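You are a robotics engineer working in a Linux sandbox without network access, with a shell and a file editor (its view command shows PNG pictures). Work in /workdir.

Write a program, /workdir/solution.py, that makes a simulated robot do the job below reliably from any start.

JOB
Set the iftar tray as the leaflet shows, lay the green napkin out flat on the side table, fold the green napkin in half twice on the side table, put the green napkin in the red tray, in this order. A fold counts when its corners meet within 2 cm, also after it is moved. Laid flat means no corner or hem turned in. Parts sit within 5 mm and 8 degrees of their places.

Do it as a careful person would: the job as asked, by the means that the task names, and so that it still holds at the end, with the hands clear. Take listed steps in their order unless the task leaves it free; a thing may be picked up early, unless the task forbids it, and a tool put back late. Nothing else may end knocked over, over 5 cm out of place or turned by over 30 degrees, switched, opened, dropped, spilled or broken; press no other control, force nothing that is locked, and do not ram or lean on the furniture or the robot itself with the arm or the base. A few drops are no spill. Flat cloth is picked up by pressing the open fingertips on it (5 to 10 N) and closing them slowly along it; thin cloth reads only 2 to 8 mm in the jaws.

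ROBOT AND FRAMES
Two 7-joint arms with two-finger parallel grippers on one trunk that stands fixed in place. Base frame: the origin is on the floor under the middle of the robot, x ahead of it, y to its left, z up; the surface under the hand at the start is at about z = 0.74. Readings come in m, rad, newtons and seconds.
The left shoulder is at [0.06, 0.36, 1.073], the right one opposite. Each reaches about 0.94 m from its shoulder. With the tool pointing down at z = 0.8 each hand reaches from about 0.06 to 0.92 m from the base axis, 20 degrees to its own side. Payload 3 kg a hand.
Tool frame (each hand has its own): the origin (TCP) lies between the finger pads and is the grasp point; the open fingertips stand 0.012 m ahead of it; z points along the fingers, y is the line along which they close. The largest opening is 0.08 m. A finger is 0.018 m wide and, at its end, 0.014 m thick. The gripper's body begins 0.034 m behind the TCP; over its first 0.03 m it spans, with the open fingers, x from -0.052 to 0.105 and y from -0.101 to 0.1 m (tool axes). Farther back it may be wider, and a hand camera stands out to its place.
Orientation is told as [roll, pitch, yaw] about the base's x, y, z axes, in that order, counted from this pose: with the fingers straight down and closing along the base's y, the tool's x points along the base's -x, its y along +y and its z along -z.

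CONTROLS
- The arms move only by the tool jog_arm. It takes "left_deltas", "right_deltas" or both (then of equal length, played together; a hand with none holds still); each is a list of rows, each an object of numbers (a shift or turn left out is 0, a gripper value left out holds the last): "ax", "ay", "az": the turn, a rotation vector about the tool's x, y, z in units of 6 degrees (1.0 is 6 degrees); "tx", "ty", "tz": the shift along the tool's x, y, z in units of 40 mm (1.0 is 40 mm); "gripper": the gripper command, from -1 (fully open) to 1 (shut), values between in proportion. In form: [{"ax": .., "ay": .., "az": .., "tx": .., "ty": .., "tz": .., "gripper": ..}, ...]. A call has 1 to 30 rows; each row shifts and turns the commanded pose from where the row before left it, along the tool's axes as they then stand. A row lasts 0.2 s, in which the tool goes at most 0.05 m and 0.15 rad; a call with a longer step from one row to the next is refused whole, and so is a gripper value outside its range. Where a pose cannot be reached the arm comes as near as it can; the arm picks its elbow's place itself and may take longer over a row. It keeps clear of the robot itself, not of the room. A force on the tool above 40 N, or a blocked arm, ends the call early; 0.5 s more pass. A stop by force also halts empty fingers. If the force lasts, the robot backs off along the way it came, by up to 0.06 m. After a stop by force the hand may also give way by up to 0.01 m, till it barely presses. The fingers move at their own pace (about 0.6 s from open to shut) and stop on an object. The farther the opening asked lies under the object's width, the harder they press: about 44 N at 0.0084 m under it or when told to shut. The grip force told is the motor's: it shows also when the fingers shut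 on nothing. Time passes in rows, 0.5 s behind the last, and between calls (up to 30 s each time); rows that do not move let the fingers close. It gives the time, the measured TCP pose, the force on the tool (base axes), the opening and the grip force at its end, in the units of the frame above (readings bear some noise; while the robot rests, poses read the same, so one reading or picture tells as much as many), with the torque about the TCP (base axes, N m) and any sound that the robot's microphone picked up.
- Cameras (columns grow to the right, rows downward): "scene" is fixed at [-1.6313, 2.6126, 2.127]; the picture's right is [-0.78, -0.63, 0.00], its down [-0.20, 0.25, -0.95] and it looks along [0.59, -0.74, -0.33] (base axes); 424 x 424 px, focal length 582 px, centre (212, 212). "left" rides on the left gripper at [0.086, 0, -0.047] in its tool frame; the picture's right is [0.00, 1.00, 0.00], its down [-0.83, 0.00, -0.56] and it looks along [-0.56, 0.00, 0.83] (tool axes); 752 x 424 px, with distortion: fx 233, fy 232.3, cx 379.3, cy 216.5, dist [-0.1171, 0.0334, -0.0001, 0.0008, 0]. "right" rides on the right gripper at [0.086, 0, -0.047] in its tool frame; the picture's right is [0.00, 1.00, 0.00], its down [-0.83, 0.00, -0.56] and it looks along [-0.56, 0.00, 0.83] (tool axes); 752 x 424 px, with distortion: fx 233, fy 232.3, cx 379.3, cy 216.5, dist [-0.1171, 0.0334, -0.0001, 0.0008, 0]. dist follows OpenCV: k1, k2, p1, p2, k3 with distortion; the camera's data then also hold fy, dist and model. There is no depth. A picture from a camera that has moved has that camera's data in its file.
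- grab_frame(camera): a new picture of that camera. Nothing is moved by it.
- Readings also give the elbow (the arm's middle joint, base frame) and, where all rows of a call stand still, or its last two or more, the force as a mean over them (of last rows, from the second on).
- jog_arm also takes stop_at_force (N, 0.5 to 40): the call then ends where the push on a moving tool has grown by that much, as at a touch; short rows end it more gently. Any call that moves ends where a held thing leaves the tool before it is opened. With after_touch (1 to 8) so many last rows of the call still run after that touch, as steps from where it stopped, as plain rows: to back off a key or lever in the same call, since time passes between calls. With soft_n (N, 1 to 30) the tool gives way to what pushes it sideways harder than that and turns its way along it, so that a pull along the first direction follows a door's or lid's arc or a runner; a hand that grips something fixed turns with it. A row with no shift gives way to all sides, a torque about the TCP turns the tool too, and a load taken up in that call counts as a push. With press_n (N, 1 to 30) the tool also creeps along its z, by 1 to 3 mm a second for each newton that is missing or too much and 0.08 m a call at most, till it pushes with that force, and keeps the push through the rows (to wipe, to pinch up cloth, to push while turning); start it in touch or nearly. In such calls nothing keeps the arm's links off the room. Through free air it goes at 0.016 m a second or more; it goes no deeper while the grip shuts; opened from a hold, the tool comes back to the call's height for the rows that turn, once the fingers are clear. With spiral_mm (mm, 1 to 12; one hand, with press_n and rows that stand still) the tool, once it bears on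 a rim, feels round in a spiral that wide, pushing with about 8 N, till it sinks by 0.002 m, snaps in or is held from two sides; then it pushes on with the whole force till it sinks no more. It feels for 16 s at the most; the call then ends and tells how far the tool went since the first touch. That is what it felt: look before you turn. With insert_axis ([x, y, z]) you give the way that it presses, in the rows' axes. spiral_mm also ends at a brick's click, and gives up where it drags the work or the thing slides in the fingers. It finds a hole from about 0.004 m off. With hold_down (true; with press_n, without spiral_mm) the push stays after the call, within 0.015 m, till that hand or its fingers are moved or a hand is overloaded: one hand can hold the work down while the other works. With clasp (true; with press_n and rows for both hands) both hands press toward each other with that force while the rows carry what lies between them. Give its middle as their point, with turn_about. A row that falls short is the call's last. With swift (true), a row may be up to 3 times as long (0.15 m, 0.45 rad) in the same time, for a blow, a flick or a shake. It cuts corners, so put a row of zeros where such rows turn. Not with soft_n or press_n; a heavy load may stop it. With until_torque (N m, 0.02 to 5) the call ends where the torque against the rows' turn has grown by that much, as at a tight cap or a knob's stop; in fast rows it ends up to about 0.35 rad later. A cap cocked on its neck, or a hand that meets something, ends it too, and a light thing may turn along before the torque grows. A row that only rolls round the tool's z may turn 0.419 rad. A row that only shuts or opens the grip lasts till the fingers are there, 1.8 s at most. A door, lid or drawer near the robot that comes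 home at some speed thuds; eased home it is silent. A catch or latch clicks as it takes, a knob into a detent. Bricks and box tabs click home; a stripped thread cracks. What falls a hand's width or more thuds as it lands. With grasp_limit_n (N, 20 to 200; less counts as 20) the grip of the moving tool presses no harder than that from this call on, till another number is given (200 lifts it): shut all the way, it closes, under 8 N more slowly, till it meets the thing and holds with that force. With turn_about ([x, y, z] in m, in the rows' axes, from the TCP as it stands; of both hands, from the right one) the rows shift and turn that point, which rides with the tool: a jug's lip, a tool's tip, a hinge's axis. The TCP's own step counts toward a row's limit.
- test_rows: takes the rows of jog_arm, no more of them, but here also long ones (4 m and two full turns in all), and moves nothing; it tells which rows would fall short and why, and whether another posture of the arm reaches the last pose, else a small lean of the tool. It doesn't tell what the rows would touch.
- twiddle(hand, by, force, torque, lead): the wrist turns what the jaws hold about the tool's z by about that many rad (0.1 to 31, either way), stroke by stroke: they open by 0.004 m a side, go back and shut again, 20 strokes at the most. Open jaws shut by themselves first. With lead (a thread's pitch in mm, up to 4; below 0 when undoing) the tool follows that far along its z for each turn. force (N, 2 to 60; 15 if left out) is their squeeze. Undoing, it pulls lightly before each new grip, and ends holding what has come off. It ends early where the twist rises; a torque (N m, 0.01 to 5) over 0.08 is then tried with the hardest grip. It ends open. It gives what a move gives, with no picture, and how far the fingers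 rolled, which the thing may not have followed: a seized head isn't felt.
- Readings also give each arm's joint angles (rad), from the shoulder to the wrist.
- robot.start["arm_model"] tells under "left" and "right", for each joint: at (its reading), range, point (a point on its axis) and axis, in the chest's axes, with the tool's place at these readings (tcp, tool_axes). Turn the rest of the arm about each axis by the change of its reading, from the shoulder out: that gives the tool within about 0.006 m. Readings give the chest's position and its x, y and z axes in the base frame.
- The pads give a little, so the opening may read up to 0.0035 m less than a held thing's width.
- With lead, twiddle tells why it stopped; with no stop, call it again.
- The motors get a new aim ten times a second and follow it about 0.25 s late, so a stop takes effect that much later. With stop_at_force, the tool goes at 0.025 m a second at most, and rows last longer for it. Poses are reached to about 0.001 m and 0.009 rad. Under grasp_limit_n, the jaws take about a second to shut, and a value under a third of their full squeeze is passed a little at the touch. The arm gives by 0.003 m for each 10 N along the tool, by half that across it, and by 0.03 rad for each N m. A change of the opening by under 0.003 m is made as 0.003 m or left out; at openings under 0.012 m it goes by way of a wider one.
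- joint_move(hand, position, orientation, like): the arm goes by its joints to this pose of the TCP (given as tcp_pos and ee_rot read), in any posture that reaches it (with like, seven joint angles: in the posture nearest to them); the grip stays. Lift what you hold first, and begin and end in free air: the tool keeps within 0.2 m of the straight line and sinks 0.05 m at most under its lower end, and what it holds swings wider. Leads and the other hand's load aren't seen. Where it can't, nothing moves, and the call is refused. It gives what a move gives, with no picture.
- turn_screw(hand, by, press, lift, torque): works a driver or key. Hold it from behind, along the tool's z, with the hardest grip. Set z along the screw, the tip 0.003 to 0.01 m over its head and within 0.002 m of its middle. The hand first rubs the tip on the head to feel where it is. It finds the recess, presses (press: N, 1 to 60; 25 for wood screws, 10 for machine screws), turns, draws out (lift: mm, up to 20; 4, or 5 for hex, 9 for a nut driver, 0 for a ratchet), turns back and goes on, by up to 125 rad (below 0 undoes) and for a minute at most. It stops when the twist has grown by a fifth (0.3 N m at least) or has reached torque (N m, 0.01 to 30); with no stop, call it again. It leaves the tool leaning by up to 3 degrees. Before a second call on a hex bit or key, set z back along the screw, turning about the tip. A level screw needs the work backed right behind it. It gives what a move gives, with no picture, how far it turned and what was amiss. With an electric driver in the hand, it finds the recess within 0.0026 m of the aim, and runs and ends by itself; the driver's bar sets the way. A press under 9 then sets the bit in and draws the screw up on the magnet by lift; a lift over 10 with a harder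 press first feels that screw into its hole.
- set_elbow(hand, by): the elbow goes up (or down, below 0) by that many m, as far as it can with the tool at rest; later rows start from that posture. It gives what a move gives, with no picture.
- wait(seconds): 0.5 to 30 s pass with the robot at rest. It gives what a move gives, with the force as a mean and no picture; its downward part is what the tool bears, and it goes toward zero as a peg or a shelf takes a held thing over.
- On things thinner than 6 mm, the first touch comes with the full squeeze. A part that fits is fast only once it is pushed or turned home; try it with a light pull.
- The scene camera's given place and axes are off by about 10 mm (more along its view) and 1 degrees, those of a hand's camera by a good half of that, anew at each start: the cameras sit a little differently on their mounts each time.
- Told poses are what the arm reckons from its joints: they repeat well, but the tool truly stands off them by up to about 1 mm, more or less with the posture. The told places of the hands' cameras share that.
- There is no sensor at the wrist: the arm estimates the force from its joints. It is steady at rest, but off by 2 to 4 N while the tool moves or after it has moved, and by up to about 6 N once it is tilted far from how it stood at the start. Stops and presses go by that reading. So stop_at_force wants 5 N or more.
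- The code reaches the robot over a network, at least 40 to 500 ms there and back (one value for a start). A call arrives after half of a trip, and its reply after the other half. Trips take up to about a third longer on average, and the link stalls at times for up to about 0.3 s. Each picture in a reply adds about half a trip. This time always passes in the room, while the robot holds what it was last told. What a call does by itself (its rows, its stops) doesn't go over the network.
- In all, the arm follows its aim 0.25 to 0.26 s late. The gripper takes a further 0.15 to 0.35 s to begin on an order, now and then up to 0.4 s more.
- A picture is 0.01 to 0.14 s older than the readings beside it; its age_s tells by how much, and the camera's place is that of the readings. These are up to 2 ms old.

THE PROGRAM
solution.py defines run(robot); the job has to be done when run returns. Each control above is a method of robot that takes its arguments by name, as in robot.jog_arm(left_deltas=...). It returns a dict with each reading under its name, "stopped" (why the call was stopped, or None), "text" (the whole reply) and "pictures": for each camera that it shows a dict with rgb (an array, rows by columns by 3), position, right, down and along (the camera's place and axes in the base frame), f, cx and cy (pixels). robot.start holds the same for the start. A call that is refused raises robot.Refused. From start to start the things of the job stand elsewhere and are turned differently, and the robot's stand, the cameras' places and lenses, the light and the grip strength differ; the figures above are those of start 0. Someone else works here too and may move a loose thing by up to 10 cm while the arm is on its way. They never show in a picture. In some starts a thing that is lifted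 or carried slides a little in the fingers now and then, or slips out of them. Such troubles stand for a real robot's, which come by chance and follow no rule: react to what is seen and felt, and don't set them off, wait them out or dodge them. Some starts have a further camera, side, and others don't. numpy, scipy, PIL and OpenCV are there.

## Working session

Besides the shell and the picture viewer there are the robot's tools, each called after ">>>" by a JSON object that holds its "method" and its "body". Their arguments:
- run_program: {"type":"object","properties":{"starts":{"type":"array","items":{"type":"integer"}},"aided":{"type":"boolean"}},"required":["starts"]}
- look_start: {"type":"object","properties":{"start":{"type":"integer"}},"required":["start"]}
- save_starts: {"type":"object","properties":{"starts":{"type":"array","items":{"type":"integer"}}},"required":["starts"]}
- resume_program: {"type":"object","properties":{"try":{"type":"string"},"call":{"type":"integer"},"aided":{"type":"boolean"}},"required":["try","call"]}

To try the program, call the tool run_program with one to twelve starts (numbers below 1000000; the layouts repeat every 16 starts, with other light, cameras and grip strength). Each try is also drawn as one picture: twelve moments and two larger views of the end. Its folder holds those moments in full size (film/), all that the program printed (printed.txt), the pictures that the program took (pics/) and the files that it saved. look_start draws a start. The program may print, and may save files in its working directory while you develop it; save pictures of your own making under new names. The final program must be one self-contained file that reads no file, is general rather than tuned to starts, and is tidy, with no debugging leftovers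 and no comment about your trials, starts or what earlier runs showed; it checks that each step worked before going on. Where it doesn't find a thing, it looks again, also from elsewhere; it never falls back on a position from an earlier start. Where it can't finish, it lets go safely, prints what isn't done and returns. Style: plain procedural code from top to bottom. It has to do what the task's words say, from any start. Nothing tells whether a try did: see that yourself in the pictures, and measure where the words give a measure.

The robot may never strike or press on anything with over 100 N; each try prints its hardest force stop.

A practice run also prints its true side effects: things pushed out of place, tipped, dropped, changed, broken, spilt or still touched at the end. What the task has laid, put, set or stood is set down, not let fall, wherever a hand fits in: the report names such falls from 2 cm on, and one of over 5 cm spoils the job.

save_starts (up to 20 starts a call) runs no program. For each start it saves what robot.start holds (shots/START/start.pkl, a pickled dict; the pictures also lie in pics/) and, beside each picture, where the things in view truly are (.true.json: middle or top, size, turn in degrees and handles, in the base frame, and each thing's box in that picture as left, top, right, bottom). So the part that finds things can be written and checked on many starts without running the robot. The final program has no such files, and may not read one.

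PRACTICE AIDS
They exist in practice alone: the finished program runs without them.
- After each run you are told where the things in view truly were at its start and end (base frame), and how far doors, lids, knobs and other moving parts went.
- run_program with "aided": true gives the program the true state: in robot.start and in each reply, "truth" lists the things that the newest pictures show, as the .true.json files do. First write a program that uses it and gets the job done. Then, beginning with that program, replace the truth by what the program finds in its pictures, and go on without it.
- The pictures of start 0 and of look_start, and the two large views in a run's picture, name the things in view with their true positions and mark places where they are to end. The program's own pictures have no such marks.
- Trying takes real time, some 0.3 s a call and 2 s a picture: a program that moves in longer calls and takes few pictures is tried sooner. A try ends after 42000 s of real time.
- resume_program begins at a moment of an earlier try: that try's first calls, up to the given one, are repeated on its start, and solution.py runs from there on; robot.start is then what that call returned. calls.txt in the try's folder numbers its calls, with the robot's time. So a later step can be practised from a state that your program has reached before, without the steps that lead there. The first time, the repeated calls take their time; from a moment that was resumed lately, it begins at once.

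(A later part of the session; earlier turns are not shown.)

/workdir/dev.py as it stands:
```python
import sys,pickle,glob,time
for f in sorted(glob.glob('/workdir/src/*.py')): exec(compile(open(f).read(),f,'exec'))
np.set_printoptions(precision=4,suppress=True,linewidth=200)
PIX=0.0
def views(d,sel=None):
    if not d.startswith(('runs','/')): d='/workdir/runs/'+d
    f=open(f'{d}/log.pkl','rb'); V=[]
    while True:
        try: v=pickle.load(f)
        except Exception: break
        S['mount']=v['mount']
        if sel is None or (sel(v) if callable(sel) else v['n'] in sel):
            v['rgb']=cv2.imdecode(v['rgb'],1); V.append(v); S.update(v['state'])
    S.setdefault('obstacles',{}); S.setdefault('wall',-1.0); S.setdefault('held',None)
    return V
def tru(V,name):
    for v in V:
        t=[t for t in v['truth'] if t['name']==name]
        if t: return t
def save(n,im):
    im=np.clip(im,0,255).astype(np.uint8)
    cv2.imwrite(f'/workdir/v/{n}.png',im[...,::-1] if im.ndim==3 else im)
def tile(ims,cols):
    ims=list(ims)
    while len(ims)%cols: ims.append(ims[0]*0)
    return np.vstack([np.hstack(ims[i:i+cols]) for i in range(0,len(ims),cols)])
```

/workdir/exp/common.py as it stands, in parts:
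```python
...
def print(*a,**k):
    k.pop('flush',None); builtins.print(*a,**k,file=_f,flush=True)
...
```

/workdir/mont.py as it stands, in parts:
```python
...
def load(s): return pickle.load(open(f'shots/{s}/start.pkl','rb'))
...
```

```bash
cd /workdir && sed -n 200,290p src/d_room.py; cat plain.py; ls runs/122_start121/pics | sed -n '1,6p'; cat runs/122_start121/pics/$(ls runs/122_start121/pics | grep json | sed -n 100p); python - <<'E'
import json,glob,numpy as np
fs=sorted(glob.glob('/workdir/runs/122_start121/pics/*.json'))
for f in fs[60:175]:
    d=json.load(open(f)); print(f.split('/')[-1][:-5],np.round(d['position'],2),np.round(d['along'],1),end=' | ')
E
```

```text
def travel(hand, goal, lowest=0.0, opening=MAX_GAP):
    """Take the empty hand to goal."""
    straighten(hand)
    follow({hand: route(hand, goal, lowest, opening)}, opening=opening)


def park(hand):
    """Take the empty hand out of the other's way."""
    y, yaw = (0.62, -45) if hand == "left" else (min(-0.38, S["tray"][1] - 0.36), 30)
    goal = np.array([0.42, y, 1.05]), attitude(yaw)
    if np.linalg.norm(pose(hand)[0] - goal[0]) > 0.02:
        for z in (0.98, 0.93, 0.88):
            if raise_to(hand, z):
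                break
        if not attempt(travel, hand, goal, 1.0):
            require(pose(hand)[0][2] > 0.86, f"the {hand} arm is stuck")
            swing_to(hand, *goal)
    straighten(hand)


def calibrate(hand, earlier):
    """Look at the two rings from several sides and fit the camera's mount to these and the earlier views. Gives the views."""
    side = 1 if hand == "right" else -1
    for more in (0, 25, -15):
        target = at(placed(S["tray"], (BOWL_RING + GLASS_RING) / 2), TRAY_Z)
        views = list(filter(None, [look_at(hand, target, bearing(hand, target) + side * (yaw + more), pitch, distance)
                                   for yaw, pitch, distance in ((-50, 28, 0.25), (0, -5, 0.3), (55, 30, 0.34), (115, 20, 0.25))]))
        for used in (earlier + views, views):
            frame = fit_mounts(used, S["tray"]) if views else None
            if frame is not None:
                note_tray(frame)
                return views
        find_tray(hand)
    raise RuntimeError(f"the {hand} camera could not be measured")


def find_tray(hand):
    """Find the empty tray from above, looking from further places if need be."""
    y = S["tray"][1] if "tray" in S else pose(hand)[0][1] + 0.05
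    for x, aside in ((0.5, 0.0), (0.58, 0.1), (0.45, -0.1), (0.5, 0.2)):
        attempt(follow, {hand: route(hand, in_reach(hand, [x, y + aside, 1.05], attitude(0, 20)), 1.0)})
        frame = tray_from_rings(look(hand))
        if frame is not None:
            note_tray(frame)
            return True
    return False


def locate_leaflet(hand):
    for aside in (0.0, 0.12, -0.12):
        move(hand, [0.53, S["tray"][1] + aside, 1.05], attitude(0, -12))
        frame, match = find_leaflet(look(hand))
        if match > 0.55:
            note_leaflet(frame)
            return True
    return False


def edge_on_line(view, inside, way, length):
    """How far from a place inside it the table top ends along way, or None: its tint is greener than all beyond it."""
    grid = placed(np.r_[inside, heading(way)], plan_grid([0, -0.06], [length, 0.06], 0.001))
    rgb, valid = plan_of(view, grid, TABLE_Z)
    seen = valid.sum(1) > 20
    if seen.sum() < 100:
        return None
    colours = np.ma.median(np.ma.array(np.log(rgb + 10), mask=~np.dstack([valid] * 3)), 1)
    colours = np.column_stack([np.interp(np.arange(len(seen)), np.flatnonzero(seen), channel) for channel in colours[seen].T])
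    slope = np.linalg.norm(ndimage.gaussian_filter1d(colours, 1.5, axis=0, order=1), axis=1)
    fading = -ndimage.gaussian_filter1d(colours[:, 1] - colours[:, 0], 5, order=1)
    edge = np.argmax(np.minimum(slope, 0.03) * np.minimum(fading, 0.003) * np.linspace(1, 0.5, len(seen)))
    edge = max(edge - 4, 0) + slope[max(edge - 4, 0):edge + 5].argmax()
    return 0.001 * edge if fading[edge] > 0.001 else None


def measure_table():
    """Find the table's left and front edges. The wall stands at its right end."""
    for x, aside in ((0.45, 0.48), (0.5, 0.4), (0.42, 0.55)):
        y = S["tray"][1] + aside
        travel("left", (np.array([x, y, 1.05]), attitude(0, 20)))
        view = look("left")
        left = edge_on_line(view, [x, y - 0.1], direction(90), 0.35)
        front = left and edge_on_line(view, [x, y - 0.18 + left], direction(180), 0.3)
        if front:
            S["table"], S["wall"] = (x - front, y - 0.1 + left), y - 0.1 + left - TABLE_WIDTH
            return True
    return False
# offline views from plain (unaided) runs
exec(open('/workdir/dev.py').read())
import json,os
def jl(f): return json.load(open(f[:-4]+'.json'))
def pics(d):
    fs=[f for f in glob.glob(f'/workdir/runs/{d}/pics/*.png') if f.endswith(('left.png','right.png'))]
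    return sorted(((int(os.path.basename(f).split('_')[0]),f) for f in fs if not os.path.basename(f).startswith('000')))
CAL={}
def pview(d,n,f,gap=0.08,load=True):
    hand='left' if f.endswith('left.png') else 'right'
    j=jl(f); A=np.array([j['right'],j['down'],j['along']]).T
    if (d,hand) not in CAL:
        j0=jl(f'/workdir/runs/{d}/pics/000_{hand}.png'); A0=np.array([j0['right'],j0['down'],j0['along']]).T
        CAL[d,hand]=A0
    axes=Rotation.from_matrix(A@CAMERA_AXES.T).as_matrix()
    v=dict(j,hand=hand,gap=gap,n=n,tool=(np.array(j['position'])-axes@CAMERA_PLACE,axes))
    if load: v['rgb']=cv2.imread(f)[...,::-1].copy()
    return v
def setup(d,tray):
    S.update(mount={h:np.zeros(6) for h in HANDS},obstacles={},wall=-1,held=None)
    V=[pview(d,n,f) for n,f in pics(d)[:11]]
    V=[v for v in V if v['n']>10 and v['tool'][0][2]<1.04]
    fr=fit_mounts(V,np.array(tray,float)); fr=fit_mounts(V,fr if fr is not None else np.array(tray,float))
    note_tray(fr if fr is not None else np.array(tray,float)); return fr
def tops(d):
    for n,f in pics(d):
        v=pview(d,n,f,load=False)
        if n>100 and abs(v['position'][2]-1.1)<0.03 and v['along'][2]<-0.85 and abs(v['right'][0])>0.9: yield pview(d,n,f)
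000_left.json
000_left.png
000_right.json
000_right.png
000_scene.json
000_scene.png
{"position": [0.5116, -0.0988, 1.0611], "right": [-0.9986, -0.0543, -0.0027], "down": [0.006, -0.1599, 0.9871], "along": [-0.054, 0.9857, 0.16], "f": 233.0, "cx": 379.3, "cy": 216.5, "fy": 232.3, "dist": [-0.1171, 0.0334, -0.0001, 0.0008, 0], "model": "radial", "age_s": 0.029}1210_left [0.45 0.36 1.14] [ 0.3 -0.7  0.7] | 1223_right [ 0.66 -0.05  1.06] [-0.6  0.8  0.2] | 1226_right [ 0.64 -0.06  1.06] [-0.5  0.8  0.2] | 1229_right [ 0.63 -0.07  1.06] [-0.5  0.9  0.2] | 1232_right [ 0.61 -0.08  1.06] [-0.4  0.9  0.2] | 1235_right [ 0.6  -0.08  1.06] [-0.4  0.9  0.2] | 1238_right [ 0.58 -0.09  1.06] [-0.3  0.9  0.2] | 1241_right [ 0.56 -0.09  1.06] [-0.2  1.   0.2] | 1244_right [ 0.55 -0.09  1.06] [-0.2  1.   0.2] | 1247_right [ 0.53 -0.1   1.06] [-0.1  1.   0.2] | 1250_right [ 0.51 -0.1   1.06] [-0.1  1.   0.2] | 1253_right [ 0.49 -0.1   1.06] [0.  1.  0.2] | 1256_right [ 0.48 -0.1   1.06] [0.1 1.  0.2] | 1260_right [ 0.46 -0.1   1.06] [0.1 1.  0.2] | 1263_right [ 0.44 -0.09  1.06] [0.2 1.  0.2] | 1266_right [ 0.42 -0.09  1.06] [0.3 1.  0.2] | 1288_left [0.45 0.41 1.1 ] [-0.  -0.3 -1. ] | 1291_left [0.44 0.4  0.85] [ 0.   0.6 -0.8] | 1294_right [0.44 0.16 0.85] [ 0.   0.6 -0.8] | 1320_left [0.46 0.41 1.1 ] [ 0.  -0.3 -1. ] | 1323_left [0.37 0.34 0.85] [ 0.4 -0.4 -0.8] | 1346_left [0.41 0.08 1.1 ] [ 0.  -0.3 -1. ] | 1352_right [0.37 0.03 0.86] [ 0.6  0.1 -0.8] | 1367_left [0.57 0.41 1.11] [-0.2 -0.7  0.7] | 136_right [ 0.5  -0.01  0.88] [-0.4  0.4 -0.8] | 1370_left [0.66 0.12 1.1 ] [-0.5  0.1  0.9] | 1373_left [0.5  0.1  1.09] [0.1 0.2 1. ] | 1376_left [0.4  0.22 1.11] [ 0.5 -0.2  0.9] | 1379_left [0.45 0.36 1.14] [ 0.3 -0.7  0.7] | 1393_right [ 0.66 -0.05  1.06] [-0.6  0.8  0.2] | 1396_right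 [ 0.64 -0.06  1.06] [-0.5  0.8  0.2] | 1399_right [ 0.63 -0.07  1.06] [-0.5  0.9  0.2] | 1402_right [ 0.61 -0.08  1.06] [-0.4  0.9  0.2] | 1405_right [ 0.6  -0.08  1.06] [-0.4  0.9  0.2] | 1408_right [ 0.58 -0.09  1.06] [-0.3  0.9  0.2] | 140_right [0.44 0.   0.97] [-0.   0.1 -1. ] | 1411_right [ 0.56 -0.09  1.06] [-0.2  1.   0.2] | 1414_right [ 0.55 -0.1   1.06] [-0.2  1.   0.2] | 1417_right [ 0.53 -0.1   1.06] [-0.1  1.   0.2] | 1420_right [ 0.51 -0.1   1.06] [-0.1  1.   0.2] | 1423_right [ 0.49 -0.1   1.06] [0.  1.  0.2] | 1426_right [ 0.48 -0.1   1.06] [0.1 1.  0.2] | 1429_right [ 0.46 -0.1   1.06] [0.1 1.  0.2] | 1432_right [ 0.44 -0.09  1.06] [0.2 1.  0.2] | 1435_right [ 0.43 -0.09  1.06] [0.3 1.  0.2] | 145_right [0.4  0.09 0.91] [ 0.2 -0.1 -1. ] | 1461_left [0.46 0.41 1.1 ] [-0.  -0.3 -1. ] | 1468_right [0.26 0.38 0.85] [ 0.5 -0.2 -0.8] | 1482_left [0.57 0.41 1.11] [-0.2 -0.7  0.7] | 1485_left [0.66 0.12 1.11] [-0.5  0.2  0.9] | 1488_left [0.5  0.1  1.09] [0.1 0.2 1. ] | 1491_left [0.4  0.22 1.11] [ 0.5 -0.2  0.9] | 1494_left [0.45 0.36 1.13] [ 0.3 -0.7  0.7] | 1508_right [ 0.66 -0.05  1.06] [-0.6  0.8  0.2] | 1511_right [ 0.64 -0.06  1.06] [-0.5  0.8  0.2] | 1514_right [ 0.63 -0.07  1.06] [-0.5  0.9  0.2] | 1517_right [ 0.61 -0.08  1.06] [-0.4  0.9  0.2] | 1520_right [ 0.6  -0.08  1.06] [-0.4  0.9  0.2] | 1523_right [ 0.58 -0.09  1.06] [-0.3  0.9  0.2] | 1526_right [ 0.56 -0.09  1.06] [-0.2  1.   0.2] | 1529_right [ 0.55 -0.1   1.06] [-0.2  1.   0.2] | 1532_right [ 0.53 -0.1   1.06] [-0.1  1.   0.2] | 1535_right [ 0.51 -0.1   1.06] [-0.   1.   0.2] | 1538_right [ 0.49 -0.1   1.06] [0.  1.  0.2] | 1541_right [ 0.48 -0.1   1.06] [0.1 1.  0.2] | 1544_right [ 0.46 -0.1   1.06] [0.1 1.  0.2] | 1547_right [ 0.44 -0.09  1.06] [0.2 1.  0.2] | 1550_right [ 0.43 -0.09  1.06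] [0.3 1.  0.2] | 155_right [ 0.55 -0.09  0.85] [ 0.1  0.9 -0.3] | 1563_right [ 0.66 -0.05  1.06] [-0.6  0.8  0.2] | 1566_right [ 0.64 -0.06  1.06] [-0.5  0.8  0.2] | 1569_right [ 0.63 -0.07  1.06] [-0.5  0.9  0.2] | 1572_right [ 0.61 -0.08  1.06] [-0.4  0.9  0.2] | 1575_right [ 0.6  -0.08  1.06] [-0.3  0.9  0.2] | 1578_right [ 0.58 -0.09  1.06] [-0.3  0.9  0.2] | 1581_right [ 0.56 -0.09  1.06] [-0.2  1.   0.2] | 1584_right [ 0.55 -0.1   1.06] [-0.2  1.   0.2] | 1587_right [ 0.53 -0.1   1.06] [-0.1  1.   0.2] | 1590_right [ 0.51 -0.1   1.06] [-0.1  1.   0.2] | 1593_right [ 0.49 -0.1   1.06] [0.  1.  0.2] | 1596_right [ 0.48 -0.1   1.06] [0.1 1.  0.2] | 1599_right [ 0.46 -0.1   1.06] [0.1 1.  0.2] | 1602_right [ 0.44 -0.09  1.06] [0.2 1.  0.2] | 1605_right [ 0.43 -0.09  1.06] [0.3 1.  0.2] | 1627_left [0.45 0.41 1.1 ] [ 0.  -0.3 -1. ] | 1631_left [0.45 0.4  0.85] [ 0.   0.6 -0.8] | 1634_right [0.44 0.16 0.85] [ 0.   0.6 -0.8] | 163_right [ 0.55 -0.13  0.85] [ 0.1  0.9 -0.3] | 1689_left [0.46 0.41 1.1 ] [-0.  -0.3 -1. ] | 1694_right [0.54 0.28 0.85] [-0.6  0.  -0.8] | 1708_left [0.57 0.41 1.11] [-0.2 -0.7  0.7] | 1711_left [0.66 0.12 1.11] [-0.5  0.2  0.9] | 1714_left [0.5  0.1  1.09] [0.1 0.2 1. ] | 1717_left [0.4  0.22 1.11] [ 0.5 -0.2  0.9] | 1720_left [0.45 0.36 1.14] [ 0.3 -0.7  0.7] | 172_right [ 0.56 -0.04  0.99] [ 0.   0.1 -1. ] | 1734_right [ 0.66 -0.05  1.06] [-0.6  0.8  0.2] | 1737_right [ 0.64 -0.06  1.06] [-0.5  0.8  0.2] | 1740_right [ 0.63 -0.07  1.06] [-0.5  0.9  0.2] | 1743_right [ 0.61 -0.08  1.06] [-0.4  0.9  0.2] | 1746_right [ 0.6  -0.08  1.06] [-0.3  0.9  0.2] | 1749_right [ 0.58 -0.09  1.06] [-0.3  0.9  0.2] | 1752_right [ 0.56 -0.09  1.06] [-0.2  1.   0.2] | 1755_right [ 0.55 -0.1   1.06] [-0.2  1.   0.2] | 1758_right [ 0.53 -0.1   1.06] [-0.1  1.   0.2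] | 1761_right [ 0.51 -0.1   1.06] [-0.   1.   0.2] | 1764_right [ 0.49 -0.1   1.06] [0.  1.  0.2] | 1767_right [ 0.48 -0.1   1.06] [0.1 1.  0.2] | 176_right [ 0.59 -0.25  0.88] [-0.   0.5 -0.9] | 1770_right [ 0.46 -0.1   1.06] [0.1 1.  0.2] | 1773_right [ 0.44 -0.09  1.06] [0.2 1.  0.2] | 1776_right [ 0.42 -0.09  1.06] [0.3 1.  0.2] | 1798_left [0.45 0.41 1.1 ] [ 0.  -0.3 -1. ] | 1804_right [0.33 0.17 0.85] [ 0.1  0.6 -0.8] | 1818_left [0.57 0.41 1.11] [-0.2 -0.7  0.7] | 
```

View /workdir/runs/122_start121/film.png

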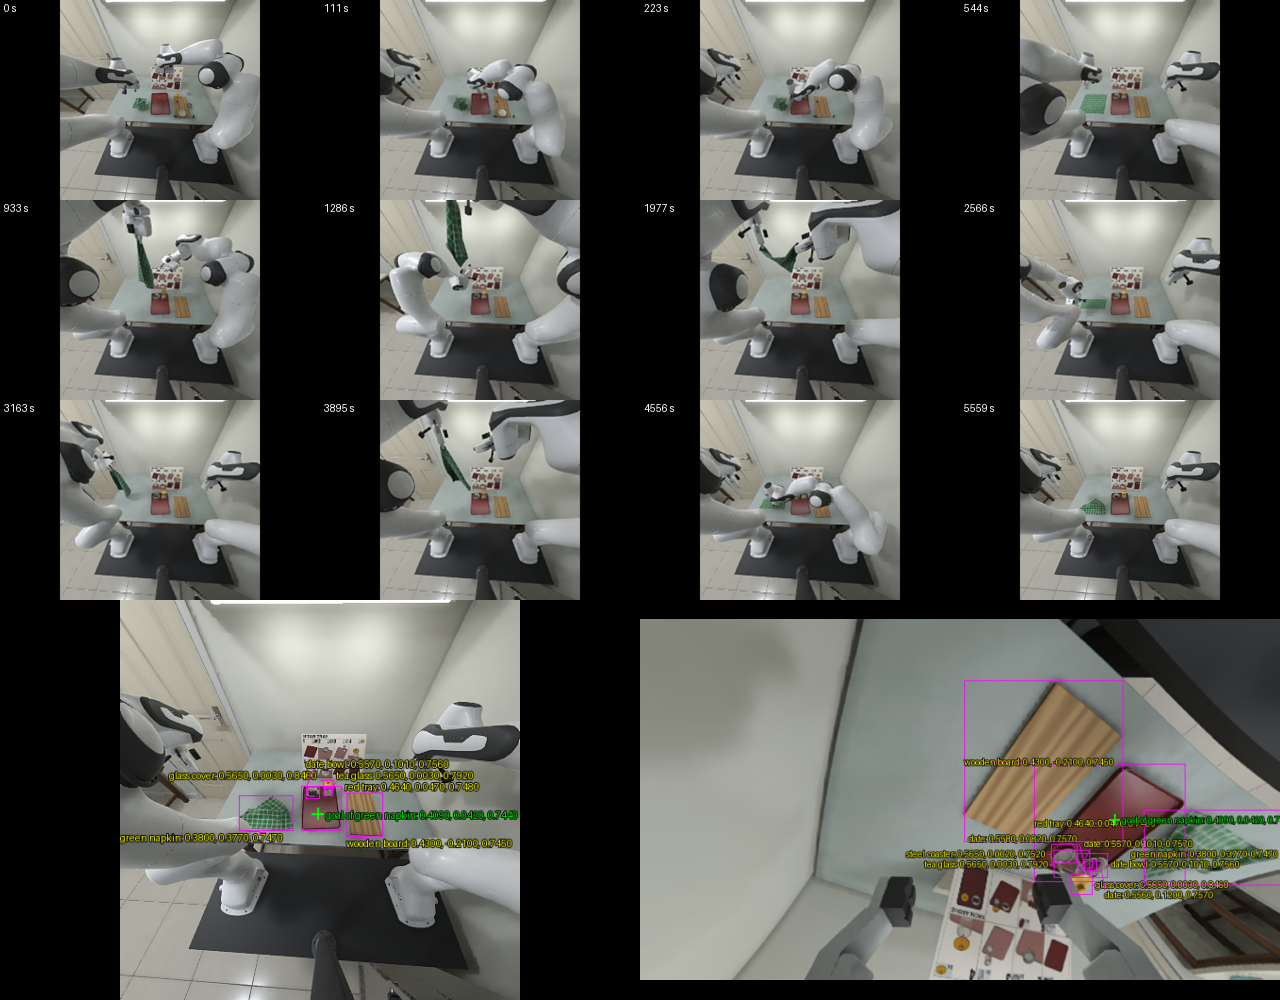

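```bash
cd /workdir && cat src/h_napkin.py
```

```text
# ---------------------------------------------------------------- seeing the napkin

NAPKIN = 0.30
CHECK = 0.0294        # from stripe to stripe of its pattern; a stripe runs along each hem
STRIPE_OFF = 0.0045   # the middle stripe runs this far to one side of the middle
CLOTH_CELL = 0.001
TOWARD_ROBOT = direction(180)
LEFTWARD = direction(90)


def napkin_in(view, middle, z):
    """The napkin's outline (counter-clockwise from above) and the plan it was taken from, or None."""
    grid = plan_grid(middle - 0.36, middle + 0.36, CLOTH_CELL)
    rgb, valid = plan_of(view, grid, z)
    red, green, blue = np.moveaxis(cv2.GaussianBlur(rgb, (0, 0), 0.8), -1, 0)
    greenness = (green - red) / (green + 15)
    plain = np.median(greenness[valid & (np.abs(greenness) < 0.2)])
    mask = ((greenness > plain + 0.12) & (green > blue) & valid).astype(np.uint8)
    mask &= cv2.dilate(cv2.erode((greenness > plain + 0.22).astype(np.uint8), np.ones((5, 5))), np.ones((41, 41)))
    mask = cv2.morphologyEx(mask, cv2.MORPH_OPEN, np.ones((3, 3)))
    mask = cv2.morphologyEx(mask, cv2.MORPH_CLOSE, cv2.getStructuringElement(cv2.MORPH_ELLIPSE, (21, 21)))
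    contour = max(cv2.findContours(mask, cv2.RETR_EXTERNAL, cv2.CHAIN_APPROX_NONE)[0], key=cv2.contourArea, default=None)
    if contour is None or cv2.contourArea(contour) * CLOTH_CELL ** 2 < 0.004:
        return None
    filled = cv2.fillPoly(np.zeros_like(mask), [contour], 1)
    outline = grid[contour[:, 0, 1], contour[:, 0, 0]]
    if cv2.contourArea(outline.astype(np.float32), oriented=True) < 0:
        outline = outline[::-1]
    hidden = cv2.erode(valid.astype(np.uint8), np.ones((7, 7)), borderValue=0) == 0
    return {"outline": outline, "middle": grid[filled > 0].mean(0), "area": filled.sum() * CLOTH_CELL ** 2,
            "whole": not (hidden & (filled > 0)).any(), "origin": grid[0, 0], "light": np.log(rgb[..., 0] + 20)}


def light_at(napkin, grid):
    return sample(napkin["light"], ((grid - napkin["origin"]) / CLOTH_CELL)[..., ::-1])


def weave_at(napkin, xy):
    """The checked pattern round xy as a complex number: its clearness, and four times its heading."""
    light = cv2.GaussianBlur(light_at(napkin, xy + plan_grid([-0.02, -0.02], [0.02, 0.02], CLOTH_CELL)), (0, 0), 1.2)
    slope = np.gradient(light, axis=0) + 1j * np.gradient(light, axis=1)
    return (np.abs(slope) ** 2 * np.exp(4j * np.angle(slope))).sum() / ((np.abs(slope) ** 2).sum() + 1e-9)


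def evenness(napkin, xy, along):
    """How plainly the checks show under a pinch at xy that closes along this heading: about 0.9 where one layer lies flat."""
    patch = plan_grid([-1.5 * CHECK, -CHECK / 2], [1.5 * CHECK, CHECK / 2], CLOTH_CELL)
    light = ndimage.gaussian_filter(light_at(napkin, placed(np.r_[xy, along], patch)), 1.5)
    waves = (light - light.mean())[..., None] * np.exp(2j * np.pi * patch / CHECK)
    return np.abs(waves.mean((0, 1))).sum() / (light.std() + 1e-6)


def depth_in(napkin, xy):
    """How far xy lies inside the outline."""
    return cv2.pointPolygonTest(napkin["outline"].astype(np.float32), tuple(map(float, xy)), True)


def corners_of(napkin):
    """Tips of the outline, those most like a flat corner first, each with the heading of its diagonal."""
    outline, tips = napkin["outline"], []
    for i in range(0, len(outline), 2):
        sides = unit(outline[(i + 40) % len(outline)] - outline[i]), unit(outline[i - 40] - outline[i])
        inward = left_of(unit(sides[0] - sides[1]))
        if inward @ sides[0] > 0.3:
            weave = -weave_at(napkin, outline[i] + 0.04 * inward) * np.exp(-4j * np.radians(heading(inward)))
            tips.append((inward @ sides[0], weave, outline[i], heading(inward) + np.angle(weave, deg=True) / 4))
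    tips = [tip for tip in tips if all(tip[0] >= other[0] or np.linalg.norm(tip[2] - other[2]) > 0.03 for other in tips)]
    return [tip[2:] for tip in sorted(tips, key=lambda tip: abs(tip[0] - 0.7) - tip[1].real)]


def hems_at(diagonal):
    """For both hems of a corner with this diagonal: the way along the hem, and the way from it into the cloth."""
    return [(direction(diagonal - 45 * side), direction(diagonal + 45 * side)) for side in (1, -1)]


def neatness(napkin, corner, diagonal):
    """How plainly one flat layer shows along both hems up to a corner: about 0.85 at best."""
    return min(evenness(napkin, corner + 0.05 * hem + 0.02 * across, heading(hem)) - 8 * abs(depth_in(napkin, corner + 0.045 * hem))
               for hem, across in hems_at(diagonal))


def rectangle_of(napkin):
    """The least rectangle round the outline: its frame, its sides, and how far the outline stays from its corners."""
    centre, sides, angle = cv2.minAreaRect((napkin["outline"] / CLOTH_CELL).astype(np.float32))
    frame, sides = np.r_[np.array(centre) * CLOTH_CELL, angle], np.array(sides) * CLOTH_CELL
    if sides[0] < sides[1]:
        frame[2], sides = angle - 90, sides[::-1]
    corners = placed(frame, np.array([[1, 1], [-1, 1], [-1, -1], [1, -1]]) * sides / 2)
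    return frame, sides, np.linalg.norm(napkin["outline"][:, None] - corners, axis=2).min(0)


def bluntness(napkin):
    """The width of the bluntest corner just behind its tip: a corner that is turned in ends broad."""
    local = within(rectangle_of(napkin)[0] + [0, 0, 45], napkin["outline"])
    return max(np.ptp(across[along > along.max() - 0.004]) for along, across in (local.T, -local.T, local.T[::-1], -local.T[::-1]))


def edge_toward(napkin, way):
    """The middle of the napkin's side that faces this way, its outward direction, and how far off the other side is."""
    frame, sides, _ = rectangle_of(napkin)
    quarter = round((heading(way) - frame[2]) / 90)
    outward = direction(frame[2] + 90 * quarter)
    return frame[:2] + outward * sides[quarter % 2] / 2, outward, sides[quarter % 2]


def halfway(napkin, ends, way):
    """The napkin's middle on the lines along way through both ends, from its outline and its middle stripe."""
    strip = plan_grid([-1.5 * CHECK, -0.008], [1.5 * CHECK, 0.008], CLOTH_CELL)
    middles, stripes = [], []
    for xy in ends:
        local = within(np.r_[xy, heading(way)], napkin["outline"])
        hems = local[np.abs(local[:, 1]) < 0.004, 0]
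        middles.append(xy + (hems.min() + hems.max()) / 2 * way)
        light = light_at(napkin, placed(np.r_[middles[-1], heading(way)], strip)).mean(1)
        stripes.append(np.angle((light - light.mean()) @ np.exp(2j * np.pi * strip[:, 0, 0] / CHECK)) * CHECK / (2 * np.pi))
    return middles + np.outer(stripes - np.sign(sum(stripes)) * STRIPE_OFF, way)


def fold_line(napkin):
    """Middle, way and span for a pair of hands on the napkin's middle line."""
    edge, way, width = edge_toward(napkin, TOWARD_ROBOT)
    left, right = halfway(napkin, edge - way * width / 2 + np.outer([-0.12, 0.12], left_of(way)), way)
    return (left + right) / 2, left_of(unit(left - right)), np.linalg.norm(left - right)


def shear_of(napkin):
    """How far the far hem of the flat napkin is set off to the left against the near one, across its middle line."""
    middle, way, _ = fold_line(napkin)
    along, across = within(np.r_[middle, heading(-way)], napkin["outline"]).T
    return sum(end * across[(np.abs(along - 0.12 * end) < 0.015) & (side * across > 0.1)].mean() for end in (1, -1) for side in (1, -1)) * 0.625


def lies_flat(napkin, leeway):
    """Whether the napkin lies open and square, with no ridge on its middle line. The white of a stripe may clip one corner."""
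    _, sides, missing = rectangle_of(napkin)
    if sides.min() < NAPKIN - 0.006 or napkin["area"] < (0.97 - 2 * leeway) * NAPKIN ** 2 or bluntness(napkin) > 0.03:
        return False
    middle, way, _ = fold_line(napkin)
    even = min(evenness(napkin, middle + aside * left_of(way), heading(way)) for aside in np.linspace(-0.12, 0.12, 5)) > 0.76
    return even and (np.sort(missing)[2:] < [0.0125 + leeway / 4, 0.02]).all() and abs(shear_of(napkin)) < 0.0105 + leeway / 3


def lies_folded(napkin, leeway):
    """Whether the napkin fills a square of half its side: layers that do not meet would make it larger or cut its corners."""
    _, sides, missing = rectangle_of(napkin)
    return np.abs(sides - NAPKIN / 2).max() < 0.009 + leeway and missing.max() < 0.015


def see_napkin(middle):
    """Look down on the napkin, from new places until it is wholly in the picture."""
    napkin = None
    for aside in ([0, 0], [0, 0.15], [0.15, 0], [-0.15, 0], [0, -0.15], [0, -0.3]):
        spot = napkin["middle"] if napkin else middle + aside
        hand, axes = ("left", attitude(-90, 18)) if spot[1] > -0.12 else ("right", attitude(90, 18))
        camera = at(np.clip(spot, [0.36, S["wall"] + 0.3], [0.62, 0.7]) + 0.04 * axes[:2, 0], 1.1)
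        park(other(hand))
        travel(hand, in_reach(hand, camera - axes @ CAMERA_PLACE, axes), 0.9)
        napkin = napkin_in(look(hand), spot, surface_z(spot) + 0.002)
        if napkin and napkin["whole"]:
            break
    require(napkin, "the napkin is not to be seen")
    return napkin
```

```bash
cd /workdir && cat t60.py; time python t60.py 122_start121 "[.464,.047,-85]" 2>&1 | cut -c1-200
```

```text
exec(open('plain.py').read())
d=sys.argv[1]; print(setup(d,eval(sys.argv[2])),S['mount'])
ims=[]
for v in tops(d):
    nap=napkin_in(v,np.array(v['position'][:2]),.742)
    if not nap: continue
    c=nap['middle']; _,sides,miss=rectangle_of(nap)
    s=f"{v['n']} sides {sides*1000//1} area {nap['area']/.09:.3f} miss {np.sort(miss)*1000//1} blunt {bluntness(nap)*1000:.0f}"
    if sides.min()>.27:
        try:
            m,w,_=fold_line(nap); s+=f" even {min(evenness(nap,m+a*left_of(w),heading(w)) for a in np.linspace(-.12,.12,5)):.2f} shear {shear_of(nap)*1000:.0f} flat {lies_flat(nap,0)} {lies_flat(nap,.012)}"
        except Exception as e: s+=str(e)
    print(s)
    g=plan_grid(c-.2,c+.2,.002); rgb,_=plan_of(v,g,.742); im=np.ascontiguousarray(np.clip(rgb*1.2,0,255).astype(np.uint8)[::-1,::-1])[:200,:200].copy()
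    cv2.putText(im,f"{v['n']}",(2,14),0,.5,(255,255,0),1); ims.append(im)
save('a',tile(ims,8))
/workdir/src/h_napkin.py:132: RuntimeWarning: Mean of empty slice.
  return sum(end * across[(np.abs(along - 0.12 * end) < 0.015) & (side * across > 0.1)].mean() for end in (1, -1) for side in (1, -1)) * 0.625
numpy/_core/_methods.py:144: RuntimeWarning: invalid value encountered in scalar divide
  ret = ret.dtype.type(ret / rcount)
[  0.4642   0.0453 -84.4131] {'left': array([ 0.0008,  0.0019, -0.0053,  0.0045, -0.0033, -0.0189]), 'right': array([-0.0087, -0.0019,  0.001 ,  0.0009,  0.0079,  0.005 ])}
339 sides [191. 187.] area 0.292 miss [25. 27. 31. 46.] blunt 50
449 sides [302. 301.] area 0.982 miss [2. 3. 6. 9.] blunt 12 even 0.83 shear -7 flat True True
512 sides [305. 155.] area 0.517 miss [1. 2. 5. 5.] blunt 13
624 sides [303. 299.] area 0.988 miss [3. 4. 5. 5.] blunt 11 even 0.82 shear -7 flat True True
687 sides [306. 155.] area 0.515 miss [1. 3. 5. 5.] blunt 10
814 sides [302. 298.] area 0.969 miss [ 3.  5.  6. 10.] blunt 11 even 0.77 shear -5 flat False True
877 sides [305. 156.] area 0.516 miss [1. 1. 6. 6.] blunt 10
987 sides [305. 243.] area 0.620 miss [ 6. 10. 18. 92.] blunt 17
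1098 sides [308. 299.] area 0.985 miss [ 2.  6.  8. 16.] blunt 13 even 0.83 shear -11 flat False True
1161 sides [321. 151.] area 0.487 miss [ 9. 15. 20. 24.] blunt 13
1288 sides [306. 302.] area 0.983 miss [ 3.  6.  8. 12.] blunt 14 even 0.82 shear -13 flat False True
1320 sides [157. 155.] area 0.258 miss [ 2.  4.  5. 12.] blunt 26
1346 sides [160. 157.] area 0.251 miss [ 7.  8.  9. 15.] blunt 22
1461 sides [301. 283.] area 0.756 miss [ 3. 27. 40. 53.] blunt 21 even 0.52 shear -16 flat False False
1627 sides [303. 302.] area 0.990 miss [3. 4. 5. 8.] blunt 13 even 0.83 shear -7 flat True True
1689 sides [305. 147.] area 0.493 miss [1. 3. 3. 4.] blunt 13
1798 sides [303. 296.] area 0.968 miss [4. 4. 6. 9.] blunt 13 even 0.74 shear -5 flat False False
1904 sides [303. 302.] area 0.993 miss [4. 5. 6. 8.] blunt 13 even 0.83 shear -2 flat True True
1966 sides [306. 156.] area 0.516 miss [2. 2. 5. 7.] blunt 10
2134 sides [313. 159.] area 0.353 miss [26. 43. 65. 85.] blunt 36
2240 sides [304. 303.] area 0.973 miss [ 4.  5. 10. 11.] blunt 13 even 0.82 shear -13 flat False True
2301 sides [307. 147.] area 0.485 miss [2. 5. 5. 5.] blunt 10
2412 sides [298. 148.] area 0.310 miss [19. 22. 66. 80.] blunt 61
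2598 sides [318. 145.] area 0.354 miss [30. 37. 38. 74.] blunt 38
2724 sides [303. 302.] area 0.973 miss [ 1.  3.  8. 12.] blunt 14 even 0.82 shear -13 flat False True
2785 sides [307. 156.] area 0.509 miss [1. 2. 8. 8.] blunt 17
2895 sides [309. 268.] area 0.846 miss [ 5.  7. 11. 13.] blunt 13
3001 sides [397. 161.] area 0.433 miss [ 11.  27.  63. 118.] blunt 29
3110 sides [301. 290.] area 0.589 miss [  3.  14.  28. 146.] blunt 31 even 0.17 shear nan flat False False
3216 sides [297. 267.] area 0.691 miss [ 8.  8. 22. 77.] blunt 68
3342 sides [301. 300.] area 0.969 miss [1. 5. 6. 7.] blunt 16 even 0.83 shear 0 flat False True
3403 sides [309. 154.] area 0.510 miss [2. 2. 4. 9.] blunt 11
3565 sides [303. 302.] area 0.987 miss [2. 3. 3. 8.] blunt 13 even 0.82 shear -7 flat True True
3628 sides [308. 155.] area 0.514 miss [2. 2. 5. 8.] blunt 10
3734 sides [302. 301.] area 0.972 miss [ 3.  4.  6. 13.] blunt 26 even 0.82 shear -1 flat True True
3766 sides [165. 152.] area 0.252 miss [ 5. 12. 12. 13.] blunt 25
3933 sides [311. 129.] area 0.296 miss [14. 40. 50. 74.] blunt 44
3954 sides [310. 130.] area 0.296 miss [13. 40. 50. 74.] blunt 44
real	0m6.230s
user	0m4.597s
sys	0m0.820s
```

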